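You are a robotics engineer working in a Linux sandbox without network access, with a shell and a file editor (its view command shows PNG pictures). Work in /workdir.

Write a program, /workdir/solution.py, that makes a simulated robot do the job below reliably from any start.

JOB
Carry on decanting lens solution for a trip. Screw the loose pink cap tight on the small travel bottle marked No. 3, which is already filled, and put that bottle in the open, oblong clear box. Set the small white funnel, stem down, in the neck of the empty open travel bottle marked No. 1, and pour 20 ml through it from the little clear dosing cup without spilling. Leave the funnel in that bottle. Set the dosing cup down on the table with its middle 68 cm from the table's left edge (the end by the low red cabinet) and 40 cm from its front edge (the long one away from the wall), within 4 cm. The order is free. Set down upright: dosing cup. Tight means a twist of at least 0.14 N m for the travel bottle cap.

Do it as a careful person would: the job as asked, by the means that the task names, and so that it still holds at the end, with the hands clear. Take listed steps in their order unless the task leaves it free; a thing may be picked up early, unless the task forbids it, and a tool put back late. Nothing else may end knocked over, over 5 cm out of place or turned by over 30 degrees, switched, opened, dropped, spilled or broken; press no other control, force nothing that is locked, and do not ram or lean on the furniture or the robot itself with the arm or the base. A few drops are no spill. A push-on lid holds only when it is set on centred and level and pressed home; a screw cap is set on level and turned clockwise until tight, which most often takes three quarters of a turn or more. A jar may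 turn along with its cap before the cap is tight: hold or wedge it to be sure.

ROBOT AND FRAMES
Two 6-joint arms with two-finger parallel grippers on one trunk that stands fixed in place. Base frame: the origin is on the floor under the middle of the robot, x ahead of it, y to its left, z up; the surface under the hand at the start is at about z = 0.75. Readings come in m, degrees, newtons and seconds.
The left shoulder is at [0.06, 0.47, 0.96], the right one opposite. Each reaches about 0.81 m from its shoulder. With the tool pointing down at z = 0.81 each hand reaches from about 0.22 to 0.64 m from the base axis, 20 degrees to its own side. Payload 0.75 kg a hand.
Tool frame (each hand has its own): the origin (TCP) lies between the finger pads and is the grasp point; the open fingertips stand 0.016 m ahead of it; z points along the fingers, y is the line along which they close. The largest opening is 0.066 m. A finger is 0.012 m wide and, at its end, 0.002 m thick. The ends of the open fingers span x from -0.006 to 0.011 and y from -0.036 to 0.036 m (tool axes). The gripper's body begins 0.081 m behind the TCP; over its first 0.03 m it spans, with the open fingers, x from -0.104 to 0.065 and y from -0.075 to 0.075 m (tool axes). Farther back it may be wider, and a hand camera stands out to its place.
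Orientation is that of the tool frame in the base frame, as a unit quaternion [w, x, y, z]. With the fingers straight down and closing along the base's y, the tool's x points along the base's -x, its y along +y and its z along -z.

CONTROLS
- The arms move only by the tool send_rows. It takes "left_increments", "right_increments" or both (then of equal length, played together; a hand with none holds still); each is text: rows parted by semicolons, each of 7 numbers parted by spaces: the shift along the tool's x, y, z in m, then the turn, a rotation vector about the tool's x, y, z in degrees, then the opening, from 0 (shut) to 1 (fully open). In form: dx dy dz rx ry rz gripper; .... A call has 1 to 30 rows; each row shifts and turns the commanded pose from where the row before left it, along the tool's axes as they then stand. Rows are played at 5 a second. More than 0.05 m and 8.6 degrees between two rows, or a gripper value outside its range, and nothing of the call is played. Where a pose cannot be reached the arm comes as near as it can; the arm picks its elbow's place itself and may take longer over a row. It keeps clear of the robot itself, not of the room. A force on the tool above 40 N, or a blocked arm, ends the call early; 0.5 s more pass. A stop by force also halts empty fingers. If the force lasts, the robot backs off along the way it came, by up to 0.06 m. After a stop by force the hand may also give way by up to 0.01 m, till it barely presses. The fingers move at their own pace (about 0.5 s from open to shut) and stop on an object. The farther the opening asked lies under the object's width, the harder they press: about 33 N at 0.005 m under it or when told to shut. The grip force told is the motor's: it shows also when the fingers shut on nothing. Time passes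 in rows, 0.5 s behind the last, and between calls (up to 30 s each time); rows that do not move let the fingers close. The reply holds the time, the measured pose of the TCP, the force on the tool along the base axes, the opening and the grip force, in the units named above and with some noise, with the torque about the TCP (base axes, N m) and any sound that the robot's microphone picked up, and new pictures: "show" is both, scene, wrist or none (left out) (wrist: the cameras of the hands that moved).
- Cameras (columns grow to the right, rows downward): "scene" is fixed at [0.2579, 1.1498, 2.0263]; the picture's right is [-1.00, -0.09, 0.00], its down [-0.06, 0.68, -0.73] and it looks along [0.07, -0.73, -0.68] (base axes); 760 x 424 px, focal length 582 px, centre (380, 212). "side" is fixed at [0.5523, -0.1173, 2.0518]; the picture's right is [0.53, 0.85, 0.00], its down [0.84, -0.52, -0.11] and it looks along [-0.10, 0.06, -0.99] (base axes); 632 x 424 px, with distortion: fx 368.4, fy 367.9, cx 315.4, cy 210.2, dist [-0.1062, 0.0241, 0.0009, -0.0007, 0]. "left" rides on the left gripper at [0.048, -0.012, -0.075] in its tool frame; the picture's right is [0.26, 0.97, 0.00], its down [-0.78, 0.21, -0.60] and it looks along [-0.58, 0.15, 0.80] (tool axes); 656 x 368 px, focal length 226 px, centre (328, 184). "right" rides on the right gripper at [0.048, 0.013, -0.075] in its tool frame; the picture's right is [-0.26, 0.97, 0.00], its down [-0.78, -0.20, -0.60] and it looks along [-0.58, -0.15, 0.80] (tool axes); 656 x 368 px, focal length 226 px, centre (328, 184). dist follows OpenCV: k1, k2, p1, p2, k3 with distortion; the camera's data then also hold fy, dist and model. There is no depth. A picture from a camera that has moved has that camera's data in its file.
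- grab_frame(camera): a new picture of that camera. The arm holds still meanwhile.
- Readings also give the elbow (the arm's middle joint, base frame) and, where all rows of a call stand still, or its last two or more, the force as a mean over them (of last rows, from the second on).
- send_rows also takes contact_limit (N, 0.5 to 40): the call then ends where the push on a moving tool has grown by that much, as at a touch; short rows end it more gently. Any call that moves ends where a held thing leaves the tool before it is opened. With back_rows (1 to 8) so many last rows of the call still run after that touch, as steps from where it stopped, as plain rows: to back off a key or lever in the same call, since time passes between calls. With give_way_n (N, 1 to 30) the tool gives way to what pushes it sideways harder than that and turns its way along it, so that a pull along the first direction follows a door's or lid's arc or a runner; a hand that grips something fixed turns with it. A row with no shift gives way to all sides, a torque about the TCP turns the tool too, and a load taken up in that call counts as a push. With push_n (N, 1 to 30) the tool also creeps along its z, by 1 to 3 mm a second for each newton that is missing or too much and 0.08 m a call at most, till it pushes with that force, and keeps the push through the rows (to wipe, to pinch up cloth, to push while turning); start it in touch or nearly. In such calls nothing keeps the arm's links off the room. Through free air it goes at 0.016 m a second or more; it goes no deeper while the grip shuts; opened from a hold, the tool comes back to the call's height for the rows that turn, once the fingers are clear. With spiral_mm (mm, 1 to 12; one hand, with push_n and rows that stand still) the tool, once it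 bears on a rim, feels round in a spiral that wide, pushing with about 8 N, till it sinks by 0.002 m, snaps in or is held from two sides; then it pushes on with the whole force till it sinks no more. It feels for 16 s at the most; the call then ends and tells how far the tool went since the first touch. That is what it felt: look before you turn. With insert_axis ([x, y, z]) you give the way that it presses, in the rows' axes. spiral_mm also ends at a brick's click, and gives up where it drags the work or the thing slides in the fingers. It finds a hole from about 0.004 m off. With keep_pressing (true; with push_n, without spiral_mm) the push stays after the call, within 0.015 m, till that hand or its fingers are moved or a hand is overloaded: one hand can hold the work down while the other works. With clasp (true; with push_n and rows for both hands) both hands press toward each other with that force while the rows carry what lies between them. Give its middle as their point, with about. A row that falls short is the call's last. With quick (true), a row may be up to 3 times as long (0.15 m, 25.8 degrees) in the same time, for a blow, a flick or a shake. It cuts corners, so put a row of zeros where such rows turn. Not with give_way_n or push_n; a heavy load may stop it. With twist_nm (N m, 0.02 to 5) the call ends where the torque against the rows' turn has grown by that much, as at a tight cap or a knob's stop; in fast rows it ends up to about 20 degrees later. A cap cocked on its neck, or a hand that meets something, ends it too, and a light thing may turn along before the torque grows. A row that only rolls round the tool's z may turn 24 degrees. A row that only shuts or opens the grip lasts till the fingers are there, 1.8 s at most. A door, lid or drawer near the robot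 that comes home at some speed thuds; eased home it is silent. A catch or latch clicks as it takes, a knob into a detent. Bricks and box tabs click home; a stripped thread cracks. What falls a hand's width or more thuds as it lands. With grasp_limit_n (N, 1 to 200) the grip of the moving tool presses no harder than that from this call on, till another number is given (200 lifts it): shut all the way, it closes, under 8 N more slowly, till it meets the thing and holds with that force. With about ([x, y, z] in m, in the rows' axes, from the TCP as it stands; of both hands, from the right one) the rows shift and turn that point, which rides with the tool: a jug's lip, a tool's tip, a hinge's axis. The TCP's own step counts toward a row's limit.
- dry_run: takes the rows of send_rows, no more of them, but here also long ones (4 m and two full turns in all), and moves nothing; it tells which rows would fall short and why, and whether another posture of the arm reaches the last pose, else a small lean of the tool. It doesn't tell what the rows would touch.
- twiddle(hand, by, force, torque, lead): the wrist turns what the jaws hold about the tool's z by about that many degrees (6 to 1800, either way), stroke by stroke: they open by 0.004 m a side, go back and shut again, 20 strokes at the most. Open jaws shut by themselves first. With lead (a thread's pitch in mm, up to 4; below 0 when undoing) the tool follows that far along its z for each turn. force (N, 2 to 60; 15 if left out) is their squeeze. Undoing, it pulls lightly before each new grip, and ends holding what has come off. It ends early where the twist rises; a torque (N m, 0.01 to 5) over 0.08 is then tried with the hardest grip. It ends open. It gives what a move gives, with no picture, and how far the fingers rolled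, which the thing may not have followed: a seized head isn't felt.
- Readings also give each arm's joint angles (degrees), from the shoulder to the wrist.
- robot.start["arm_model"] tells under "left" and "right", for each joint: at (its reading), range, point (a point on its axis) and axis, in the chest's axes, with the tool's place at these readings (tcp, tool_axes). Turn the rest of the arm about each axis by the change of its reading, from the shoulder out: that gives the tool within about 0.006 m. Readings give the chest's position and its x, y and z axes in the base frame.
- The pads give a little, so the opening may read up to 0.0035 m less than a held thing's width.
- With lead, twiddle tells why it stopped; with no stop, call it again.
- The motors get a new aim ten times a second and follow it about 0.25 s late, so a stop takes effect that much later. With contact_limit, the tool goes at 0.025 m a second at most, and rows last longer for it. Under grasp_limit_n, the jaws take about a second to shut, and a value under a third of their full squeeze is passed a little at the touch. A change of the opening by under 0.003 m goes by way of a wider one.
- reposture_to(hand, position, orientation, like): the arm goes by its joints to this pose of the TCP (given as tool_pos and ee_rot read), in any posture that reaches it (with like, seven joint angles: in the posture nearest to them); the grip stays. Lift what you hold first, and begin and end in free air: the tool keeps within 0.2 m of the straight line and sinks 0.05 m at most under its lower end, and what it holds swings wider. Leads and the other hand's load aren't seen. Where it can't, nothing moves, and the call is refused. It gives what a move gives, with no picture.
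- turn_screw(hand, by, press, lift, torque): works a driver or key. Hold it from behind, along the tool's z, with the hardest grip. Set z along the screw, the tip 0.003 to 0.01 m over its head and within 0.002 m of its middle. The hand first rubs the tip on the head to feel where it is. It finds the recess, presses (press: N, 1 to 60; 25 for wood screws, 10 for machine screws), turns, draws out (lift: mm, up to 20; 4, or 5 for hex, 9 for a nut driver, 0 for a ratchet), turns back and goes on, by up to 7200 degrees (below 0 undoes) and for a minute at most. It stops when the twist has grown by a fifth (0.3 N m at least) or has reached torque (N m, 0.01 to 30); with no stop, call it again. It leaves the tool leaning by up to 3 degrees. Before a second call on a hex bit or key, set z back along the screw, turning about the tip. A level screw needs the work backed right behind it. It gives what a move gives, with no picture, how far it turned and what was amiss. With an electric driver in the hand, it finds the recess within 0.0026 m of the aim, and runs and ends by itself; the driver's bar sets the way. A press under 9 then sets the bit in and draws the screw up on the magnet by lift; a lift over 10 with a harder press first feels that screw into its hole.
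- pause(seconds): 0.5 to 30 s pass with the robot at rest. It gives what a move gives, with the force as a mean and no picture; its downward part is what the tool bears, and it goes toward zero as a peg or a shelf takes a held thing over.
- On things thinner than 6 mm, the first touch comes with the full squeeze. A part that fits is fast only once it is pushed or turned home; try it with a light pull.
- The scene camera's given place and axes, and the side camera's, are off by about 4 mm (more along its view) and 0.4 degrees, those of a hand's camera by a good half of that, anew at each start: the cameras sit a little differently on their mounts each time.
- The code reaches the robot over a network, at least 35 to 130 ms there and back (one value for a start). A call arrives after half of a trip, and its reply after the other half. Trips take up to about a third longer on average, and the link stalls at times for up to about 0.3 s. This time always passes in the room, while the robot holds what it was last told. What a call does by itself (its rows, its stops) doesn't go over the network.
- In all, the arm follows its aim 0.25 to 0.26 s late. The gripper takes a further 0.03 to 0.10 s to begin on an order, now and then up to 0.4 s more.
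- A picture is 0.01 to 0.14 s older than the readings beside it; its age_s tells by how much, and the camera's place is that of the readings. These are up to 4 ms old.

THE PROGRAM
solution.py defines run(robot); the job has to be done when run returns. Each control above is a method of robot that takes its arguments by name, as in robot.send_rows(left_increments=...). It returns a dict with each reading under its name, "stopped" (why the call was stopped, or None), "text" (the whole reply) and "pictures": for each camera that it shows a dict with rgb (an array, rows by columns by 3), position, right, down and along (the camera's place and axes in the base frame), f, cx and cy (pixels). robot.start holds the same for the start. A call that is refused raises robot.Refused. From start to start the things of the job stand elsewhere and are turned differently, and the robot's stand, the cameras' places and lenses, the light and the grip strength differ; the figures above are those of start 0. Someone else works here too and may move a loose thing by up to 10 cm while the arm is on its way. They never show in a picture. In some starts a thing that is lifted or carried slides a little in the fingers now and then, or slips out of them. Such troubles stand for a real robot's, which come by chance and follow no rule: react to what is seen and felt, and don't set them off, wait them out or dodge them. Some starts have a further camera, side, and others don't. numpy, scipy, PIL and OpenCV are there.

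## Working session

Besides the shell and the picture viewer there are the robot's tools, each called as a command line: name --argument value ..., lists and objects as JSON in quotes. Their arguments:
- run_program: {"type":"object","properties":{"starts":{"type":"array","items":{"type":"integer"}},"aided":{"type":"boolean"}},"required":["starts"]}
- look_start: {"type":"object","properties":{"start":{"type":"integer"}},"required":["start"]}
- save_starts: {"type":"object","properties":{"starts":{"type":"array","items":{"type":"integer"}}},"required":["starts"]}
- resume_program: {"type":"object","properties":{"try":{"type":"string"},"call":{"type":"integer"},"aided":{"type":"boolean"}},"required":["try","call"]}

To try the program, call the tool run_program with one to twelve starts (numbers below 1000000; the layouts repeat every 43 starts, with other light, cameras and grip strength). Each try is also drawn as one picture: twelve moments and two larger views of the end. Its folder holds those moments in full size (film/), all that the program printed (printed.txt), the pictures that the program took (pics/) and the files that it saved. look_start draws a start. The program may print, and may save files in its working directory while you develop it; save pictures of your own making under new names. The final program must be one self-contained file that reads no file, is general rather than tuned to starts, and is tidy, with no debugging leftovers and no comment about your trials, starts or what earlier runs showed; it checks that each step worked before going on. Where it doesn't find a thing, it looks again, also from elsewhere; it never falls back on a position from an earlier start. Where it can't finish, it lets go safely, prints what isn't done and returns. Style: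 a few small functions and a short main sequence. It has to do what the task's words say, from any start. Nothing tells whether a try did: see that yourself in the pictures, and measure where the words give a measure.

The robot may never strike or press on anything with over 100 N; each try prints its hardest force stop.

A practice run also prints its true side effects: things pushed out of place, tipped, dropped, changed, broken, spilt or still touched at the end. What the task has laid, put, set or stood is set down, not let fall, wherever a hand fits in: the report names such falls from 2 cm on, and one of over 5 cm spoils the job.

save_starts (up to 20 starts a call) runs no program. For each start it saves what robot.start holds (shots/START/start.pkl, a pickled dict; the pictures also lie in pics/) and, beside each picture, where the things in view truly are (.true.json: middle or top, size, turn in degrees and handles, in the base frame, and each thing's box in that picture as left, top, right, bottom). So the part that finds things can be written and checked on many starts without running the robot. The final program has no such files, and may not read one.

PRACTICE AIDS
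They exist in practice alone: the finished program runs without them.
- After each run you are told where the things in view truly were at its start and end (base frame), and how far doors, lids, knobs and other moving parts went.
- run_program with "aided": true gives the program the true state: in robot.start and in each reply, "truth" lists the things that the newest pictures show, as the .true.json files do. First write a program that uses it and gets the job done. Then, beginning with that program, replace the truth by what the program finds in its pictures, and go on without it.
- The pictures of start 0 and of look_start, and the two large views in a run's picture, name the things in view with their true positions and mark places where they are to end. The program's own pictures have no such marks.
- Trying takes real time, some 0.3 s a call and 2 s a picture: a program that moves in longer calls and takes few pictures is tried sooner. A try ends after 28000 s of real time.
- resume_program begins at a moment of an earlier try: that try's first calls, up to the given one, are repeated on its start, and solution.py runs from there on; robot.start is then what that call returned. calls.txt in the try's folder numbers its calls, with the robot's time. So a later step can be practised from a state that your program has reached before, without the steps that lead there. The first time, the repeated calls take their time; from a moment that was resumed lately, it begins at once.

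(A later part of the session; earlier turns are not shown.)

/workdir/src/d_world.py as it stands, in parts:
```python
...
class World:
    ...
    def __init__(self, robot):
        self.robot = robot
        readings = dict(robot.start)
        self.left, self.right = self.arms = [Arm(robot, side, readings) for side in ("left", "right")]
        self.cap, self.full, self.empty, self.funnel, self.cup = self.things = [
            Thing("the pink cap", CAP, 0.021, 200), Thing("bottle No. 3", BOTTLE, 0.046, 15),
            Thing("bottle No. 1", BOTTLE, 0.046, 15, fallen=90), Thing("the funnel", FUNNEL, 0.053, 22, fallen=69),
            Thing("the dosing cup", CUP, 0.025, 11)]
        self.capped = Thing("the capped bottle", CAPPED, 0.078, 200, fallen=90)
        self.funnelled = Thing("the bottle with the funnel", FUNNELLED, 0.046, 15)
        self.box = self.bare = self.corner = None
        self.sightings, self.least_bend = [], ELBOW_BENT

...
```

View /workdir/o.jpg

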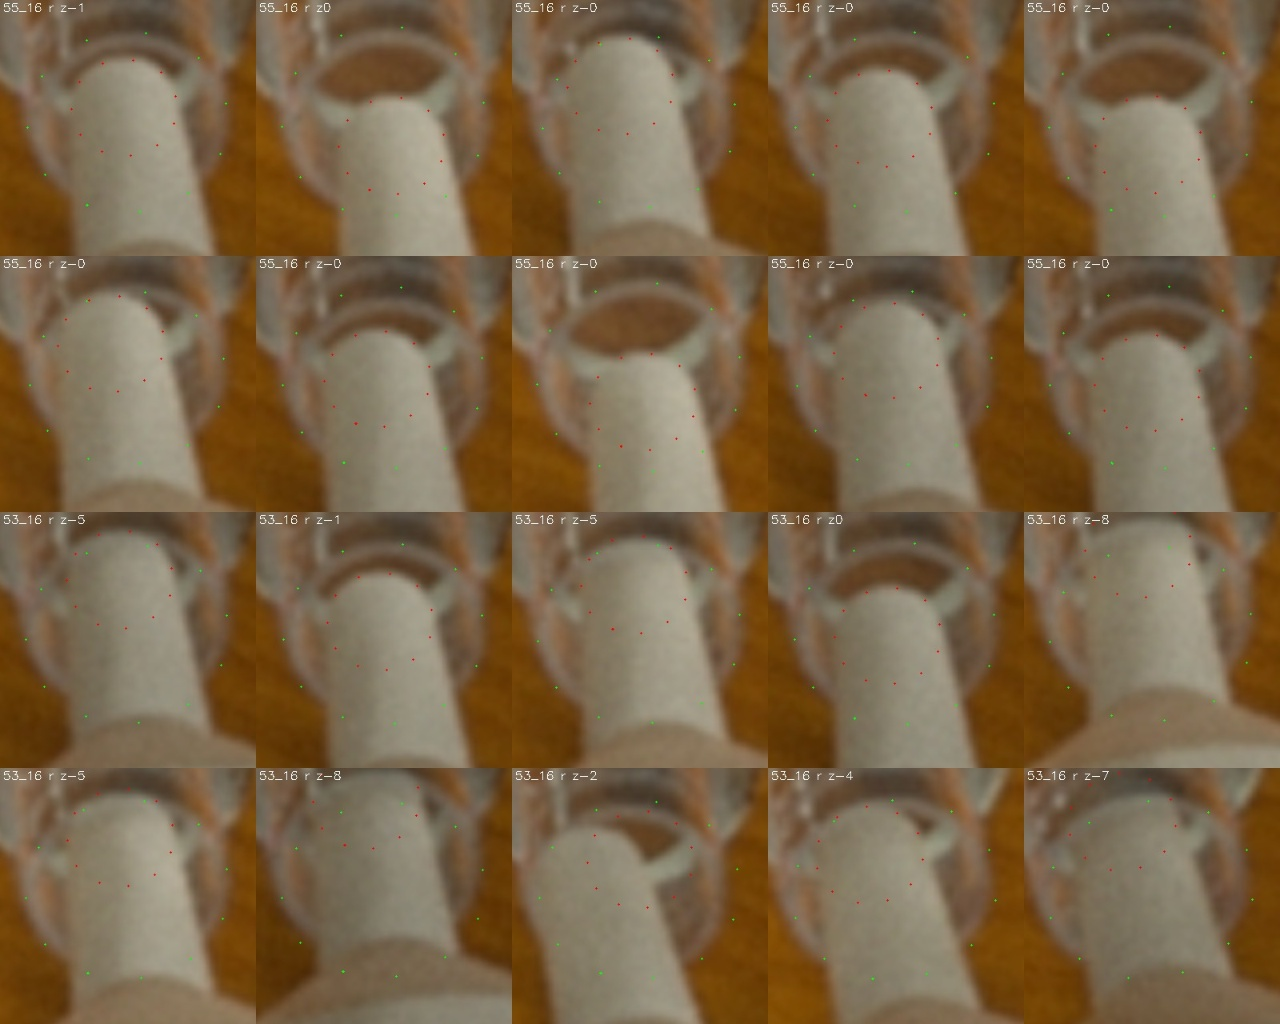

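```bash
cd /workdir; grep -l spiral exp/*.py src_v*/*.py runs/*/solution.py 2>/dev/null | head -20; grep -h spiral exp/*.py | head
```

```text
exp/e12.py
runs/024_start0/solution.py
        r=arm.rows([STILL]*5,push_n=3,spiral_mm=4,insert_axis=(-up).tolist()); t1=STATE['t']
```

```bash
cd /workdir; cat exp/e12.py | cut -c1-240 | head -30; cut -c1-330 runs/024_start0/printed.txt | head -24
```

```text
def run(robot):
    w=restore(robot,ARMS); w.calibrate=lambda:None; arm=w.right; STATE['step']='x'
    arm.synced=True; up=unit(arm.pose().axes[2]); arm.up=up; arm.load=Load(w.funnel,np.array([29.9,-0.4,46.2])/1e3,up)
    b=w.empty; b.stand((0.357,-0.042)); arm.grip(0,200)
    for k in range(2): w.sees(arm,b,check_load(arm))
    print('load',mm(arm.load.foot),arm.read('finger_gap'))
    out=unit((b.foot-arm.shoulder)*[1,1,0]); side=np.cross(UP,out)
    def tr():
        f=true_of(w.funnel,b.foot); t=true_of(b,b.foot); d=np.subtract(f['centre'],t['centre'])-0.028*arm.pose().axes@arm.load.up
        e=arm.pose().place(arm.load.foot)-b.foot
        return im([e@out,e@side,e[2]]),im([d@out,d@side,d[2]+0.04]),f['tilt'],t['tilt']
    for dx,dy in OFFS:
        _,tip,up=arm.load; o=(dx*out+dy*side)/1e3
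        arm.home_in(b.at(0.08)+o,up,tip); arm.view()
        print((dx,dy),*tr(),end=' | '); t0=STATE['t']
        r=arm.rows([STILL]*5,push_n=3,spiral_mm=4,insert_axis=(-up).tolist()); t1=STATE['t']
        check_load(arm); print(*tr(),'slid',im(arm.load.foot-tip),arm.read('wrist_force')[2],'%.0fs'%(t1-t0),r['stopped'],[l[:200] for l in r['text'].split('\n') if not l.startswith(('left','right','t:','chest'))])
        arm.go(b.at(0.1)+o,up,tip,speed=0.04); w.sees(arm,b,check_load(arm))
OFFS=[(0,0),(-2.5,0),(2.5,0),(0,2.5),(0,-2.5),(0,0),(-4,0)]
load [29.9 -0.3 46.8] 0.0451
(0, 0) [ 0  1 83] [ 1  0 83] 0 0 | [ 22 -12  76] [ 9 -5 76] 15 12 slid [-17  -6   9] 1.7 13s stopped in row 5 (right hand): it sank and bears again, or is held from two sides; the commanded pose is now the measured one ['the right tool went since the first touch: [0.004, -0.0052, -0.0058]', 'stopped in row 5 (right hand): it san
(-2.5, 0) [-2  0 82] [-4  0 83] 0 0 | [-11  -1  74] [-6 -1 74] 11 8 slid [ 9  0 -6] 0.0 8s stopped in row 5 (right hand): it sank and bears again, or is held from two sides; the commanded pose is now the measured one ['the right tool went since the first touch: [0.0017, -0.0039, -0.0069]', 'stopped in row 5 (right hand): it sank
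(2.5, 0) [ 2  0 85] [ 3  0 86] 0 0 | [ 2  0 78] [ 3  0 80] 1 1 slid [0 0 0] 4.8 18s None ['the right tool went since the first touch: [-0.0014, -0.0016, -0.0004]']
(0, 2.5) [ 0  2 82] [ 0  1 82] 0 0 | [-3  7 80] [ 4  4 80] 3 4 slid [ 4  0 -4] 6.9 19s None ['the right tool went since the first touch: [-0.0053, -0.002, -0.0002]']
(0, -2.5) [ 0 -2 82] [ 0 -2 83] 0 0 | [-2 -5 79] [-1 -5 79] 6 5 slid [ 3  0 -4] 10.8 17s None ['the right tool went since the first touch: [0.0037, -0.0008, -0.0016]']
(0, 0) [ 0  0 83] [ 2  1 83] 1 0 | [-2  0 55] [ 1 -1 55] 1 1 slid [0 0 0] 0.5 5s stopped in row 5 (right hand): it sank and bears again, or is held from two sides; the commanded pose is now the measured one ['the right tool went since the first touch: [0.0002, -0.0021, -0.0249]', 'stopped in row 5 (right hand): it sank and bears
(-4, 0) [-4  0 82] [-3 -2 82] 1 0 | [ 0  2 80] [ 2 -2 80] 3 1 slid [0 0 0] 9.4 18s None ['the right tool went since the first touch: [-0.0016, -0.0007, -0.0006]']
```

```bash
cd /workdir; sed -i 's/Thing("the funnel", FUNNEL, 0.053, 22, fallen=69)/Thing("the funnel", FUNNEL, 0.053, 37, fallen=69)/' src/d_world.py; grep -n "def sees(s" -A4 exp/hooks.py | head; tail -22 exp/devwrap.py | cut -c1-200; python3 build.py common hooks; timeout 900 python3 tplan.py 2>&1 | tail -5 | cut -c1-200
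```

```text
10:def sees(s,arm,thing,view,**k):
11-    old=thing.foot; STATE['scores']=[]; ok=_sees(s,arm,thing,view,**k); t=true_of(thing,thing.foot)
12-    if STATE.get('step')!='take_stock': note('  sees',arm.side[0],KEY[thing.name],ok,STATE['scores'],'moved',mm(thing.foot-old),'err',t and (im(thing.foot-t['centre'])[:2],t['tilt']))
13-    return ok
14-World.sees=sees
    for k in range(0,len(F),24):
        f=F[k:k+24]; f=f+[np.zeros_like(f[0])]*(-len(f)%6)
        cv2.imwrite(f'fits{k//24}.jpg',cv2.resize(np.vstack([np.hstack(f[i:i+6]) for i in range(0,len(f),6)]),None,fx=.8,fy=.8,interpolation=cv2.INTER_AREA))
_init=World.__init__
def _winit(s,robot):
    _init(s,robot); STATE['world']=s
World.__init__=_winit
def restore(robot,arms):
    pics=robot.start.setdefault('pictures',{}) or {}
    dummy=dict(position=[0,0,0],right=[1,0,0],down=[0,1,0],along=[0,0,1])
    robot.start=dict(robot.start,pictures={'left':dummy,'right':dummy,**pics})
    w=World(robot)
    for a in w.arms:
        d=arms.get(a.side,{})
        for k,v in d.items(): setattr(a,k,Pose(np.array(v[0]),np.array(v[1])) if k=='camera' else v if k=='opening' else np.array(v))
    return w
_run=run
def run(robot):
    try: _run(Logged(robot))
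    except Trouble: pass
    except Exception: print(traceback.format_exc()[-900:])
    finally: dump()
1614 lines
  File "<string>", line 700, in use
  File "<string>", line 334, in park
  File "<string>", line 213, in sync
  File "<string>", line 193, in call
AttributeError: type object 'R' has no attribute 'reposture_to'
```

```bash
cd /workdir; cat tplan.py | cut -c1-220; cat exp/common.py | cut -c1-200 | head -30
```

```text
exec(open("d2.py").read())
import time
A=pickle.load(open('layouts.pkl','rb')); L0=load(18,0)[0]
class R: start=L0
def world(P):
    w=World(R)
    for t,k in zip(w.things,('cap','b3','b1','funnel','cup')): t.stand(P[k])
    w.box=np.r_[P['box'],P['yaw']]; w.corner=P['cap']+[-.165,.26]; w.bare=(GRID[...,0]<P['cap'][0]+0.38)&(GRID[...,1]>P['cap'][1]-0.68)&(GRID[...,1]<P['cap'][1]+0.25)
    for a in w.arms: a.aim[5]=0
    return w
def name(g): return '%s%.0f%s'%(g.arm.side[0],angle(g.up,-UP),'' if not g.roll else '/%d'%g.roll)
OUT=[]
def pick(world,grip,thing):
    OUT.append(thing.name.split()[-1][:3]+':'+name(grip)); grip.arm.load=Load(thing,-thing.waist*grip.up,grip.up); grip.arm.at=thing.foot; thing.foot=None; grip.arm.roll=grip.roll
def set_down(world,arm,foot):
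    OUT.append('->%.0f'%(100*apart(arm.at,foot))); arm.load.thing.stand(foot); arm.load=None
World.sees=lambda *a:True
Arm.view=lambda a:None
Arm.pose=lambda a:Pose(a.at,np.eye(3))
class Done(Exception): pass
_take=take
def take(*a):
    w.arm=_take(*a); raise Done
def upto(step):
  for w.least_bend in (50,44,38,32):
    try: return step(w)
    except Done: OUT.append('|'); return w.arm
    except NoRoom: OUT.append('RELAX')
  raise Trouble('none')
def plan(w):
    arm=upto(screw_cap_on); w.join(w.cap,w.full,w.capped); w.capped.foot=None; arm.load=Load(w.capped,0.083*UP,-UP); arm.at=np.array([.33,.12,1]); arm.roll=0
    arm=upto(pack_bottle); arm.load=None; w.things.remove(w.capped)
    upto(free_cup); arm=upto(seat_funnel); arm.load=None; w.join(w.funnel,w.empty,w.funnelled)
    b=w.funnelled; arm=upto(pour); arm.at=b.foot; rooms=[]
    for roll in (0,21,45,70,80):
        rooms.append(w.room(arm,arm.posture(b.at(b.height),*tipped(arm.load,roll)),0.035))
    OUT.append('room %.0f'%(1e3*min(rooms))); upto(park_cup)
if __name__=='__main__':
  for s,P in A.items():
    OUT.clear(); t0=time.time(); w=world(P)
    try: plan(w)
    except Trouble as e: OUT.append('TROUBLE '+str(e))
    print(s,' '.join(OUT),'%.0fs'%(time.time()-t0))
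NAMES=dict(cap=('travel bottle cap',0),b3=('travel bottle',0),b1=('travel bottle',1),funnel=('small funnel',0),cup=('dosing cup',0),box=('travel box',0))
def st(arm,tag,*names):
    ts=[truth(*NAMES[n]) for n in names]
    say(tag,arm.side[0],'tcp',mm(arm.pose().origin),'q',np.round(arm.joints()),'F',arm.read('wrist_force'),'M',arm.read('moment'),'gap',arm.read('finger_gap'),arm.read('finger_force'),[t and (t['centr
```

```bash
cd /workdir; sed -i 's/^World.sees=lambda \*a:True/World.sees=lambda *a,**k:True; check_box=lambda w:None/' tplan.py; timeout 570 python3 tplan.py 2>&1 | grep -c -v "TROUBLE"
```

```text
24
```

run_program --starts '[18,19,20,21,22,24,25,26,27,28,29,30]' --aided true

```text
start 18: the program ran to its end; ended at 781 s after 410 calls; force stops 0; side effects: none; picture: runs/056_start18/film.png
truly, at the start (base frame, m): travel bottle middle [0.513, 0.157, 0.79], turned 174.0 degrees; travel box middle [0.592, 0.048, 0.78], turned 165.0 degrees; small funnel middle [0.258, 0.005, 0.778], turned -138.0 degrees; travel bottle middle [0.429, -0.1, 0.79], turned -16.0 degrees; dosing cup middle [0.512, -0.345, 0.771], turned 72.0 degrees; table top [0.665, 0.03, 0.75], turned -90.0 degrees; travel bottle cap middle [0.38, 0.24, 0.761], turned -90.0 degrees
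truly, at the end (base frame, m): travel bottle middle [0.56, 0.062, 0.794], turned 82.0 degrees; travel box middle [0.59, 0.052, 0.78], turned 167.0 degrees; small funnel middle [0.43, -0.1, 0.833], turned -165.0 degrees; travel bottle middle [0.43, -0.1, 0.79], turned -15.0 degrees; dosing cup middle [0.621, -0.181, 0.771], turned 83.0 degrees; table top [0.665, 0.03, 0.75], turned -90.0 degrees; microfibre cloth middle [0.593, -0.542, 0.753], its own corners [[0.504, -0.46, 0.753], [0.511, -0.626, 0.753], [0.677, -0.622, 0.753], [0.671, -0.456, 0.753]], 100% lying open
truly, parts that move: lens solution bottle flip lid turns from 0 (shut) to 150 (open) degrees: -0 at the start, -0 to -0 on the way, -0 at the end

start 19: the program ran to its end; ended at 696 s after 302 calls; force stops 0; side effects: none; picture: runs/056_start19/film.png
truly, at the start (base frame, m): travel bottle middle [0.469, 0.224, 0.79], turned 157.0 degrees; travel box middle [0.613, -0.114, 0.78], turned -48.0 degrees; small funnel middle [0.313, 0.105, 0.778], turned 55.0 degrees; travel bottle middle [0.47, -0.208, 0.79], turned -41.0 degrees; dosing cup middle [0.467, -0.418, 0.771], turned 82.0 degrees; table top [0.665, -0.07, 0.75], turned -90.0 degrees; travel bottle cap middle [0.38, 0.14, 0.761], turned -90.0 degrees
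truly, at the end (base frame, m): travel bottle middle [0.612, -0.112, 0.794], turned 16.0 degrees; travel box middle [0.613, -0.114, 0.78], turned -48.0 degrees; small funnel middle [0.468, -0.208, 0.833], turned 17.0 degrees; travel bottle middle [0.468, -0.208, 0.79], turned -43.0 degrees; dosing cup middle [0.611, -0.291, 0.771], turned 94.0 degrees; table top [0.665, -0.07, 0.75], turned -90.0 degrees; microfibre cloth middle [0.593, -0.642, 0.753], its own corners [[0.504, -0.56, 0.753], [0.51, -0.726, 0.753], [0.677, -0.722, 0.753], [0.671, -0.556, 0.753]], 100% lying open
truly, parts that move: lens solution bottle flip lid turns from 0 (shut) to 150 (open) degrees: -0 at the start, -0 to -0 on the way, -0 at the end

start 20: the program ran to its end; ended at 670 s after 307 calls; force stops 0; side effects: none; picture: runs/056_start20/film.png
truly, at the start (base frame, m): travel bottle middle [0.521, 0.151, 0.79], turned 142.0 degrees; travel box middle [0.65, 0.134, 0.78], turned 21.0 degrees; small funnel middle [0.332, 0.019, 0.778], turned 146.0 degrees; travel bottle middle [0.408, 0.06, 0.79], turned 85.0 degrees; dosing cup middle [0.555, -0.292, 0.771], turned -105.0 degrees; table top [0.615, 0.03, 0.75], turned -90.0 degrees; travel bottle cap middle [0.33, 0.24, 0.761], turned -90.0 degrees
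truly, at the end (base frame, m): travel bottle middle [0.648, 0.139, 0.794], turned 51.0 degrees; travel box middle [0.646, 0.137, 0.78], turned 23.0 degrees; small funnel middle [0.408, 0.06, 0.833], turned 145.0 degrees; travel bottle middle [0.408, 0.06, 0.79], turned 85.0 degrees; dosing cup middle [0.565, -0.181, 0.771], turned -96.0 degrees; table top [0.615, 0.03, 0.75], turned -90.0 degrees; microfibre cloth middle [0.543, -0.542, 0.753], its own corners [[0.454, -0.46, 0.753], [0.46, -0.626, 0.753], [0.627, -0.622, 0.753], [0.621, -0.456, 0.753]], 100% lying open
truly, parts that move: lens solution bottle flip lid turns from 0 (shut) to 150 (open) degrees: -0 at the start, -0 to -0 on the way, -0 at the end

start 21: the program ran to its end; ended at 988 s after 510 calls; force stops 0; side effects: none; picture: runs/056_start21/film.png
truly, at the start (base frame, m): travel bottle middle [0.513, 0.25, 0.79], turned -105.0 degrees; travel box middle [0.619, -0.052, 0.78], turned 107.0 degrees; small funnel middle [0.276, -0.041, 0.778], turned 5.0 degrees; travel bottle middle [0.356, -0.113, 0.79], turned -94.0 degrees; dosing cup middle [0.475, -0.338, 0.771], turned 56.0 degrees; table top [0.615, -0.02, 0.75], turned -90.0 degrees; travel bottle cap middle [0.33, 0.19, 0.761], turned -90.0 degrees
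truly, at the end (base frame, m): travel bottle middle [0.623, -0.054, 0.794], turned 137.0 degrees; travel box middle [0.619, -0.052, 0.78], turned 107.0 degrees; small funnel middle [0.356, -0.114, 0.833], turned -32.0 degrees; travel bottle middle [0.356, -0.114, 0.79], turned -92.0 degrees; dosing cup middle [0.579, -0.236, 0.771], turned 70.0 degrees; table top [0.615, -0.02, 0.75], turned -90.0 degrees; microfibre cloth middle [0.543, -0.592, 0.753], its own corners [[0.454, -0.51, 0.753], [0.461, -0.676, 0.753], [0.627, -0.672, 0.753], [0.621, -0.506, 0.753]], 100% lying open
truly, parts that move: kitchen scale tare button slides from 0 (shut) to 2 (open) mm: -0 at the start, -0 to -0 on the way, -0 at the end; lens solution bottle flip lid turns from 0 (shut) to 150 (open) degrees: -0 at the start, -0 to -0 on the way, -0 at the end
seat_funnel: the funnel is not where it should be

start 22: the program ran to its end; ended at 1387 s after 556 calls; force stops 0; side effects: spilled 3 ml or g; something was spilt; picture: runs/056_start22/film.png
truly, at the start (base frame, m): travel bottle middle [0.471, 0.133, 0.79], turned 180.0 degrees; travel box middle [0.489, -0.087, 0.78], turned -36.0 degrees; small funnel middle [0.297, 0.131, 0.778], turned 130.0 degrees; travel bottle middle [0.274, -0.021, 0.79], turned -21.0 degrees; dosing cup middle [0.561, -0.309, 0.771], turned -93.0 degrees; table top [0.665, -0.02, 0.75], turned -90.0 degrees; travel bottle cap middle [0.38, 0.19, 0.761], turned -90.0 degrees
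truly, at the end (base frame, m): travel bottle middle [0.47, 0.133, 0.79], turned 179.0 degrees; travel box middle [0.489, -0.087, 0.78], turned -36.0 degrees; small funnel middle [0.47, 0.133, 0.833], turned 149.0 degrees; travel bottle middle [0.489, -0.086, 0.794], turned -144.0 degrees; dosing cup middle [0.619, -0.231, 0.771], turned -86.0 degrees; table top [0.665, -0.02, 0.75], turned -90.0 degrees; microfibre cloth middle [0.593, -0.592, 0.753], its own corners [[0.504, -0.51, 0.753], [0.511, -0.676, 0.753], [0.677, -0.672, 0.753], [0.671, -0.506, 0.753]], 100% lying open
truly, parts that move: kitchen scale tare button slides from 0 (shut) to 2 (open) mm: -0 at the start, -0 to -0 on the way, -0 at the end
screw_cap_on: there is no room for bottle No. 3
pour: the left arm was held up: out of reach
pour: only 15 ml can be seen in the bottle
pour: only 16 ml can be seen in the bottle
pour: the dosing cup is not where it should be
Not done: pouring into bottle No. 1
park_cup: the dosing cup is not where it should be

start 24: the program ran to its end; ended at 721 s after 328 calls; force stops 0; side effects: none; picture: runs/056_start24/film.png
truly, at the start (base frame, m): travel bottle middle [0.559, 0.188, 0.79], turned -79.0 degrees; travel box middle [0.685, 0.115, 0.78], turned -114.0 degrees; small funnel middle [0.248, 0.092, 0.778], turned 11.0 degrees; travel bottle middle [0.33, -0.001, 0.79], turned -121.0 degrees; dosing cup middle [0.568, -0.11, 0.771], turned -21.0 degrees; table top [0.665, 0.03, 0.75], turned -90.0 degrees
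truly, at the end (base frame, m): travel bottle middle [0.692, 0.15, 0.794], turned 153.0 degrees; travel box middle [0.683, 0.121, 0.78], turned -107.0 degrees; small funnel middle [0.329, 0.0, 0.833], turned -2.0 degrees; travel bottle middle [0.329, 0.0, 0.79], turned -122.0 degrees; dosing cup middle [0.622, -0.186, 0.771], turned -29.0 degrees; table top [0.665, 0.03, 0.75], turned -90.0 degrees; microfibre cloth middle [0.593, -0.542, 0.753], its own corners [[0.504, -0.46, 0.753], [0.511, -0.626, 0.753], [0.677, -0.622, 0.753], [0.671, -0.456, 0.753]], 100% lying open
truly, parts that move: lens solution bottle flip lid turns from 0 (shut) to 150 (open) degrees: -0 at the start, -0 to -0 on the way, -0 at the end; kitchen scale tare button slides from 0 (shut) to 2 (open) mm: -0 at the start, -0 to -0 on the way, -0 at the end

start 25: the program ran to its end; ended at 910 s after 510 calls; force stops 0; side effects: none; picture: runs/056_start25/film.png
truly, at the start (base frame, m): travel bottle middle [0.51, 0.189, 0.79], turned -128.0 degrees; travel box middle [0.511, -0.002, 0.78], turned -120.0 degrees; small funnel middle [0.259, 0.154, 0.778], turned 100.0 degrees; travel bottle middle [0.387, 0.003, 0.79], turned 87.0 degrees; dosing cup middle [0.462, -0.217, 0.771], turned 5.0 degrees; table top [0.615, 0.03, 0.75], turned -90.0 degrees; travel bottle cap middle [0.33, 0.24, 0.761], turned -90.0 degrees
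truly, at the end (base frame, m): travel bottle middle [0.514, -0.002, 0.794], turned 103.0 degrees; travel box middle [0.511, -0.002, 0.78], turned -120.0 degrees; small funnel middle [0.389, 0.002, 0.833], turned 116.0 degrees; travel bottle middle [0.389, 0.002, 0.79], turned 86.0 degrees; dosing cup middle [0.558, -0.183, 0.771], turned 2.0 degrees; table top [0.615, 0.03, 0.75], turned -90.0 degrees; microfibre cloth middle [0.543, -0.542, 0.753], its own corners [[0.454, -0.46, 0.753], [0.461, -0.626, 0.753], [0.627, -0.622, 0.753], [0.621, -0.456, 0.753]], 100% lying open
truly, parts that move: lens solution bottle flip lid turns from 0 (shut) to 150 (open) degrees: -0 at the start, -0 to -0 on the way, -0 at the end; kitchen scale tare button slides from 0 (shut) to 2 (open) mm: -0 at the start, -0 to -0 on the way, -0 at the end

start 26: the program ran to its end; ended at 961 s after 413 calls; force stops 0; side effects: something was spilt; picture: runs/056_start26/film.png
truly, at the start (base frame, m): travel bottle middle [0.436, 0.273, 0.79], turned 1.0 degrees; travel box middle [0.532, 0.138, 0.78], turned 90.0 degrees; small funnel middle [0.262, 0.102, 0.778], turned -53.0 degrees; travel bottle middle [0.47, -0.019, 0.79], turned 66.0 degrees; dosing cup middle [0.459, -0.119, 0.771], turned 5.0 degrees; table top [0.615, -0.02, 0.75], turned -90.0 degrees; travel bottle cap middle [0.33, 0.19, 0.761], turned -90.0 degrees
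truly, at the end (base frame, m): travel bottle middle [0.534, 0.138, 0.794], turned -88.0 degrees; travel box middle [0.532, 0.138, 0.78], turned 90.0 degrees; small funnel middle [0.47, -0.019, 0.833], turned -174.0 degrees; travel bottle middle [0.47, -0.019, 0.79], turned 66.0 degrees; dosing cup middle [0.563, -0.23, 0.771], turned -11.0 degrees; table top [0.615, -0.02, 0.75], turned -90.0 degrees; microfibre cloth middle [0.543, -0.592, 0.753], its own corners [[0.454, -0.51, 0.753], [0.461, -0.676, 0.753], [0.627, -0.672, 0.753], [0.621, -0.506, 0.753]], 100% lying open; lens case cap middle [0.684, -0.525, 0.783], turned -90.0 degrees; travel bottle cap middle [0.534, 0.138, 0.827], turned 7.0 degrees
truly, parts that move: kitchen scale tare button slides from 0 (shut) to 2 (open) mm: -0 at the start, -0 to -0 on the way, -0 at the end; lens solution bottle flip lid turns from 0 (shut) to 150 (open) degrees: -0 at the start, -0 to -0 on the way, -0 at the end
seat_funnel: the funnel is not in the hand

start 27: the program ran to its end; ended at 828 s after 358 calls; force stops 0; side effects: none; picture: runs/056_start27/film.png
truly, at the start (base frame, m): travel bottle middle [0.434, 0.141, 0.79], turned -64.0 degrees; travel box middle [0.562, -0.055, 0.78], turned -120.0 degrees; small funnel middle [0.284, -0.027, 0.778], turned -176.0 degrees; travel bottle middle [0.392, -0.205, 0.79], turned 175.0 degrees; dosing cup middle [0.468, -0.427, 0.771], turned 164.0 degrees; table top [0.615, -0.07, 0.75], turned -90.0 degrees; travel bottle cap middle [0.33, 0.14, 0.761], turned -90.0 degrees
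truly, at the end (base frame, m): travel bottle middle [0.565, -0.052, 0.794], turned 174.0 degrees; travel box middle [0.561, -0.055, 0.78], turned -119.0 degrees; small funnel middle [0.284, -0.027, 0.778], turned -176.0 degrees; travel bottle middle [0.392, -0.205, 0.79], turned 175.0 degrees; dosing cup middle [0.468, -0.427, 0.771], turned 164.0 degrees; table top [0.615, -0.07, 0.75], turned -90.0 degrees; microfibre cloth middle [0.543, -0.642, 0.753], its own corners [[0.454, -0.56, 0.753], [0.461, -0.726, 0.753], [0.627, -0.722, 0.753], [0.621, -0.556, 0.753]], 100% lying open
truly, parts that move: lens solution bottle flip lid turns from 0 (shut) to 150 (open) degrees: -0 at the start, -0 to -0 on the way, -0 at the end
pack_bottle: the bottle is not in the box
pack_bottle: it found no way there; nothing moved
pack_bottle: it found no way there; nothing moved
pack_bottle: it found no way there; nothing moved
Not done: capping and packing bottle No. 3
seat_funnel: it found no way there; nothing moved
seat_funnel: it found no way there; nothing moved
seat_funnel: it found no way there; nothing moved
seat_funnel: it found no way there; nothing moved
Not done: pouring into bottle No. 1
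park_cup: it found no way there; nothing moved
park_cup: it found no way there; nothing moved
park_cup: it found no way there; nothing moved
park_cup: it found no way there; nothing moved
Not done: setting the dosing cup in its place
clear_hands: it found no way there; nothing moved
clear_hands: it found no way there; nothing moved
clear_hands: it found no way there; nothing moved
clear_hands: it found no way there; nothing moved
Not done: clearing the hands

start 28: the program ran to its end; ended at 1202 s after 588 calls; force stops 0; side effects: none; picture: runs/056_start28/film.png
truly, at the start (base frame, m): travel bottle middle [0.637, 0.292, 0.79], turned 159.0 degrees; travel box middle [0.656, 0.081, 0.78], turned 172.0 degrees; small funnel middle [0.47, 0.132, 0.778], turned -43.0 degrees; travel bottle middle [0.394, -0.021, 0.79], turned -43.0 degrees; dosing cup middle [0.571, -0.263, 0.771], turned -9.0 degrees; table top [0.665, 0.03, 0.75], turned -90.0 degrees; travel bottle cap middle [0.38, 0.24, 0.761], turned -90.0 degrees
truly, at the end (base frame, m): travel bottle middle [0.571, 0.322, 0.79], turned 159.0 degrees; travel box middle [0.656, 0.081, 0.78], turned 172.0 degrees; small funnel middle [0.394, -0.021, 0.836], turned -67.0 degrees; travel bottle middle [0.394, -0.021, 0.79], turned -43.0 degrees; dosing cup middle [0.632, -0.183, 0.771], turned -5.0 degrees; table top [0.665, 0.03, 0.75], turned -90.0 degrees; travel bottle cap middle [0.379, 0.246, 0.761], turned 73.0 degrees; microfibre cloth middle [0.593, -0.542, 0.753], its own corners [[0.504, -0.46, 0.753], [0.51, -0.626, 0.753], [0.677, -0.622, 0.753], [0.671, -0.456, 0.753]], 100% lying open
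truly, parts that move: lens solution bottle flip lid turns from 0 (shut) to 150 (open) degrees: -0 at the start, -0 to -0 on the way, -0 at the end
screw_cap_on: the cap did not take hold of the bottle
screw_cap_on: cannot find bottle No. 3
screw_cap_on: cannot find bottle No. 3
screw_cap_on: cannot find bottle No. 3
Not done: capping and packing bottle No. 3

start 29: the program ran to its end; ended at 625 s after 281 calls; force stops 0; side effects: none; picture: runs/056_start29/film.png
truly, at the start (base frame, m): travel bottle middle [0.434, 0.247, 0.79], turned -23.0 degrees; travel box middle [0.603, -0.081, 0.78], turned 146.0 degrees; small funnel middle [0.291, 0.123, 0.778], turned 0.0 degrees; travel bottle middle [0.39, 0.094, 0.79], turned -140.0 degrees; dosing cup middle [0.504, -0.314, 0.771], turned -160.0 degrees; table top [0.615, -0.02, 0.75], turned -90.0 degrees; travel bottle cap middle [0.33, 0.19, 0.761], turned -90.0 degrees
truly, at the end (base frame, m): travel bottle middle [0.58, -0.063, 0.794], turned -157.0 degrees; travel box middle [0.603, -0.081, 0.78], turned 146.0 degrees; small funnel middle [0.39, 0.094, 0.833], turned 10.0 degrees; travel bottle middle [0.39, 0.094, 0.79], turned -140.0 degrees; dosing cup middle [0.557, -0.237, 0.771], turned -154.0 degrees; table top [0.615, -0.02, 0.75], turned -90.0 degrees; microfibre cloth middle [0.543, -0.592, 0.753], its own corners [[0.454, -0.51, 0.753], [0.461, -0.676, 0.753], [0.627, -0.672, 0.753], [0.621, -0.506, 0.753]], 100% lying open; lens case cap middle [0.681, -0.525, 0.783], turned -90.0 degrees
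truly, parts that move: kitchen scale tare button slides from 0 (shut) to 2 (open) mm: -0 at the start, -0 to -0 on the way, -0 at the end; lens solution bottle flip lid turns from 0 (shut) to 150 (open) degrees: -0 at the start, -0 to -0 on the way, -0 at the end

start 30: the program ran to its end; ended at 1115 s after 673 calls; force stops 0; side effects: none; picture: runs/056_start30/film.png
truly, at the start (base frame, m): travel bottle middle [0.425, 0.014, 0.79], turned -173.0 degrees; travel box middle [0.614, -0.054, 0.78], turned 142.0 degrees; small funnel middle [0.242, 0.073, 0.778], turned 38.0 degrees; travel bottle middle [0.38, -0.146, 0.79], turned 72.0 degrees; dosing cup middle [0.401, -0.334, 0.771], turned 17.0 degrees; table top [0.565, -0.07, 0.75], turned -90.0 degrees; travel bottle cap middle [0.28, 0.14, 0.761], turned -90.0 degrees
truly, at the end (base frame, m): travel bottle middle [0.593, -0.036, 0.794], turned 62.0 degrees; travel box middle [0.614, -0.054, 0.78], turned 142.0 degrees; small funnel middle [0.381, -0.145, 0.833], turned 43.0 degrees; travel bottle middle [0.381, -0.145, 0.79], turned 73.0 degrees; dosing cup middle [0.522, -0.283, 0.771], turned 17.0 degrees; table top [0.565, -0.07, 0.75], turned -90.0 degrees; microfibre cloth middle [0.493, -0.642, 0.753], its own corners [[0.404, -0.56, 0.753], [0.41, -0.726, 0.753], [0.577, -0.722, 0.753], [0.571, -0.556, 0.753]], 100% lying open; lens case cap middle [0.665, -0.615, 0.783], turned -90.0 degrees
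truly, parts that move: lens solution bottle flip lid turns from 0 (shut) to 150 (open) degrees: -0 at the start, -0 to -0 on the way, -0 at the end
seat_funnel: the funnel's stem does not find the neck
```

```bash
cd /workdir; cut -c1-190 runs/056_start22/dev.txt | grep -v "call l\|call r" | head -90
```

```text
[0 t0] take_stock 
[0 t0] find_missing ['cap', 'b3', 'b1', 'funnel', 'cup']
[22 t37]   box r True (array([-5, -1]), 5)
[28 t63]   filled? 1.0
[68 t164]   box r True (array([-3, -6]), 0)
[75 t180] screw_cap_on 
[75 t180] TROUBLE there is no room for bottle No. 3
[75 t180] regroup 
[79 t188]   sees l cap True [0.81] moved [-0.3 -0.3 -0.2] err (array([ 0, -4]), 0)
[81 t191]   sees l b3 False [0.67] moved [0. 0. 0.] err (array([ 0, -4]), 0)
[85 t202]   sees r b3 False [0.77] moved [0. 0. 0.] err (array([ 0, -4]), 0)
[89 t213]   sees l b1 True [0.69] moved [-0.7  0.   0.4] err (array([ 0, -4]), 0)
[91 t217]   sees l funnel True [0.85] moved [0.1 0.8 0.1] err (array([ 1, -4]), 0)
[95 t227]   sees r cup True [0.87] moved [ 0.6 -0.6 -0.9] err (array([-1, -3]), 0)
[97 t231]   box r True (array([-1, -5]), 0)
[97 t231] find_missing ['b3']
[121 t277] screw_cap_on 
[121 t277] pick ('cap', 'left', 0, 0)
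[121 t277] close_in ('left', array([-0.,  0., -1.]), 0)
[125 t288]   sees l cap True [0.84] moved [1.7 0.4 0. ] err (array([ 2, -4]), 0)
[128 t293]   sees l cap True [0.88] moved [ 0.4  0.1 -0.2] err (array([ 2, -4]), 0)
[135 t309]   load l cap 0.44 foot [-0.7 -0.  21.5] up [-0.1  0.2  0. ] gap 0.0249 true tilt 0 err [ 1 -5 -1] z 122 
[140 t326]   load l cap 0.42 foot [-1.   0.  21.3] up [ 0.1 -0.2 -0. ] gap 0.0249 true tilt 1 err [ 2 -7 -4] z 148 rel 65
[140 t326]   sees l b3 True [0.67] moved [-0.1 -2.6 -0.6] err (array([ 2, -6]), 0)
[142 t329]   load l cap 0.38 foot [-1.   0.1 21.1] up [ 0.  -0.1 -0. ] gap 0.0249 true tilt 1 err [ 0 -6 -3] z 112 rel 65
[142 t329]   sees l b3 True [0.66] moved [-0.6 -0.2  0.1] err (array([ 1, -7]), 0)
[158 t347]   home 16 calls, miss [-1.5  2.  -6.9] aimed [ 0.3 -1.1  4.7]
[164 t360] tighten_cap 
[171 t391]   load l b3 0.28 foot [-1.   0.1 84.1] up [-0.  -0.1  0. ] gap 0.0249 true tilt 1 err [ 1 -7  2] z 161 rel 148
[183 t433] pack_bottle 
[187 t444]   box r True (array([-4, -6]), 0)
[187 t444] set_down ('left', [310, 10, 750])
[193 t461]   load l b3 0.54 foot [-0.5 -0.2 82.5] up [-0.1 -0.2  0. ] gap 0.0249 true tilt 0 err [ 0 -5  1] z 23 rel 65
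[200 t475]   sees l b3 True [0.68] moved [-1.5  1.5 -0.8] err (array([-2, -4]), 0)
[200 t475] pick ('b3', 'right', 25, None)
[200 t475] close_in ('right', array([-0.42,  0.  , -0.91]), None)
[204 t486]   sees r b3 True [0.78] moved [ 2.4 -0.5  1.1] err (array([ 1, -4]), 0)
[207 t490]   sees r b3 True [0.74] moved [ 0.1 -0.2  0. ] err (array([ 1, -4]), 0)
[214 t506]   load r b3 0.55 foot [34.   0.2 71. ] up [-0.1 -0.1  0. ] gap 0.0253 true tilt 2 err [ 1 -4  4] z 115 rel 66
[214 t506] set_down ('right', [485, -93, 752])
[218 t514]   load r b3 0.32 foot [33.9  0.1 71. ] up [-0.1 -0.   0. ] gap 0.0253 true tilt 1 err [ 0 -4  3] z 27 rel 66
[227 t528]   box r True (array([-2, -6]), 180)
[227 t528] free_cup 
[227 t528] pick ('cup', 'right', 25, None)
[227 t528] close_in ('right', array([-0.42,  0.  , -0.91]), None)
[229 t532]   sees r cup True [0.9] moved [-0.4 -0.5  0.4] err (array([-1, -3]), 0)
[232 t536]   sees r cup True [0.87] moved [0.6 0.4 0.5] err (array([-1, -3]), 0)
[239 t552]   load r cup 0.58 foot [ 9.2 -0.4 26.4] up [-0.2 -0.7  0.1] gap 0.0335 true tilt 1 err [ 2 -2 -2] z 115 
[239 t552] set_down ('right', [340, -155, 750])
[243 t561]   load r cup 0.59 foot [ 9.  -0.4 27.6] up [ 0.   0.4 -0. ] gap 0.0335 true tilt 1 err [ 3 -1 -2] z 25 
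[249 t571]   sees r cup True [0.84] moved [ 2.5 -0.   0.4] err (array([ 0, -3]), 0)
[249 t571] seat_funnel 
[249 t571] pick ('funnel', 'left', 25, None)
[249 t571] close_in ('left', array([-0.42,  0.  , -0.91]), None)
[254 t583]   sees l funnel True [0.85] moved [-0.1 -0.8  0.4] err (array([ 0, -5]), 0)
[257 t586]   sees l funnel True [0.85] moved [ 0.2 -0.2 -0.2] err (array([ 1, -5]), 0)
[264 t602]   load l funnel 0.73 foot [22.6  0.1 50.7] up [-0.4 -0.4  0.2] gap 0.0462 true tilt 0 err [ 1 -6  0] z 121 
[266 t606]   load l funnel 0.78 foot [22.6  0.1 50.7] up [-0.1  0.   0. ] gap 0.0461 true tilt 1 err [ 0 -5  0] z 127 
[266 t606]   sees l b1 True [0.68] moved [ 0.3 -0.5 -0.2] err (array([ 1, -4]), 0)
[268 t609]   load l funnel 0.76 foot [22.5  0.1 50.6] up [ 0.1  0.2 -0. ] gap 0.0461 true tilt 1 err [ 1 -5  0] z 97 
[268 t609]   sees l b1 True [0.6] moved [ 0.4 -0.5 -0.4] err (array([ 1, -5]), 0)
[282 t625]   home 14 calls, miss [-0.7  0.2 -4.8] aimed [ 0.8 -0.9  4.5]
[283 t626]   load l funnel 0.68 foot [21.9  0.2 51.3] up [-0.   0.5  0. ] gap 0.0462 true tilt 1 err [ 2 -5  0] z 73 
[289 t635]   sees l b1 True [0.61] moved [ 0.9 -1.3  2.5] err (array([ 3, -6]), 0)
[289 t635] pour 
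[289 t635] pick ('cup', 'left', 45, None)
[289 t635] close_in ('left', array([-0.71,  0.  , -0.71]), None)
[291 t639]   sees l cup True [0.72] moved [-0.3  0.5 -1.3] err (array([ 0, -2]), 0)
[294 t645]   sees l cup True [0.5] moved [-0.1 -1.2 -0.4] err (array([ 0, -4]), 0)
[303 t665]   load l cup 0.47 foot [16.5  0.3 20.5] up [-0.   0.2  0. ] gap 0.0337 true tilt 1 err [ 1 -6 -4] z 110 
[305 t672] TROUBLE the left arm was held up: out of reach
[305 t672] regroup 
[310 t678]   load l cup 0.43 foot [16.   0.4 20.6] up [ 0.  -0.1 -0. ] gap 0.0337 true tilt 1 err [ 1 -6  0] z 125 
[310 t678]   sees l b1 True [0.5] moved [-1.7  0.3 -1.5] err (array([ 1, -6]), 0)
[314 t690]   box r True (array([-3, -5]), 180)
[314 t690] find_missing []
[314 t690] pour 
[318 t700]   load l cup 0.39 foot [13.5  0.5 18.2] up [ 0.1 -0.1 -0.1] gap 0.0328 true tilt 4 err [ 3 -5  2] z 129 
[318 t700]   sees l b1 True [0.72] moved [0.  2.7 1. ] err (array([ 1, -3]), 0)
[318 t700]   dose 16.5
[318 t700] tip_cup 70
[331 t756]   load l cup 0.36 foot [13.7  0.6 18.3] up [ 0.1 -0.1 -0.1] gap 0.0328 true tilt 3 err [ 2 -7  1] z 131 
[331 t756]   sees l b1 True [0.67] moved [-1.1 -1.6 -0.6] err (array([ 0, -4]), 0)
[331 t756]   dose 10.7
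[331 t756] tip_cup 78
[346 t819]   load l cup 0.38 foot [13.9  0.7 18.5] up [ 0.1 -0.1 -0.1] gap 0.0328 true tilt 3 err [ 3 -7  1] z 130 
[346 t819]   sees l b1 True [0.63] moved [-0.1 -0.4  0.1] err (array([ 0, -5]), 0)
[346 t819]   dose 11.2
[346 t819] tip_cup 86
[364 t893]   load l cup 0.36 foot [11.1  0.7 15.7] up [ 0.1 -0.1 -0.1] gap 0.0318 true tilt 5 err [ 3 -6  0] z 125 
```

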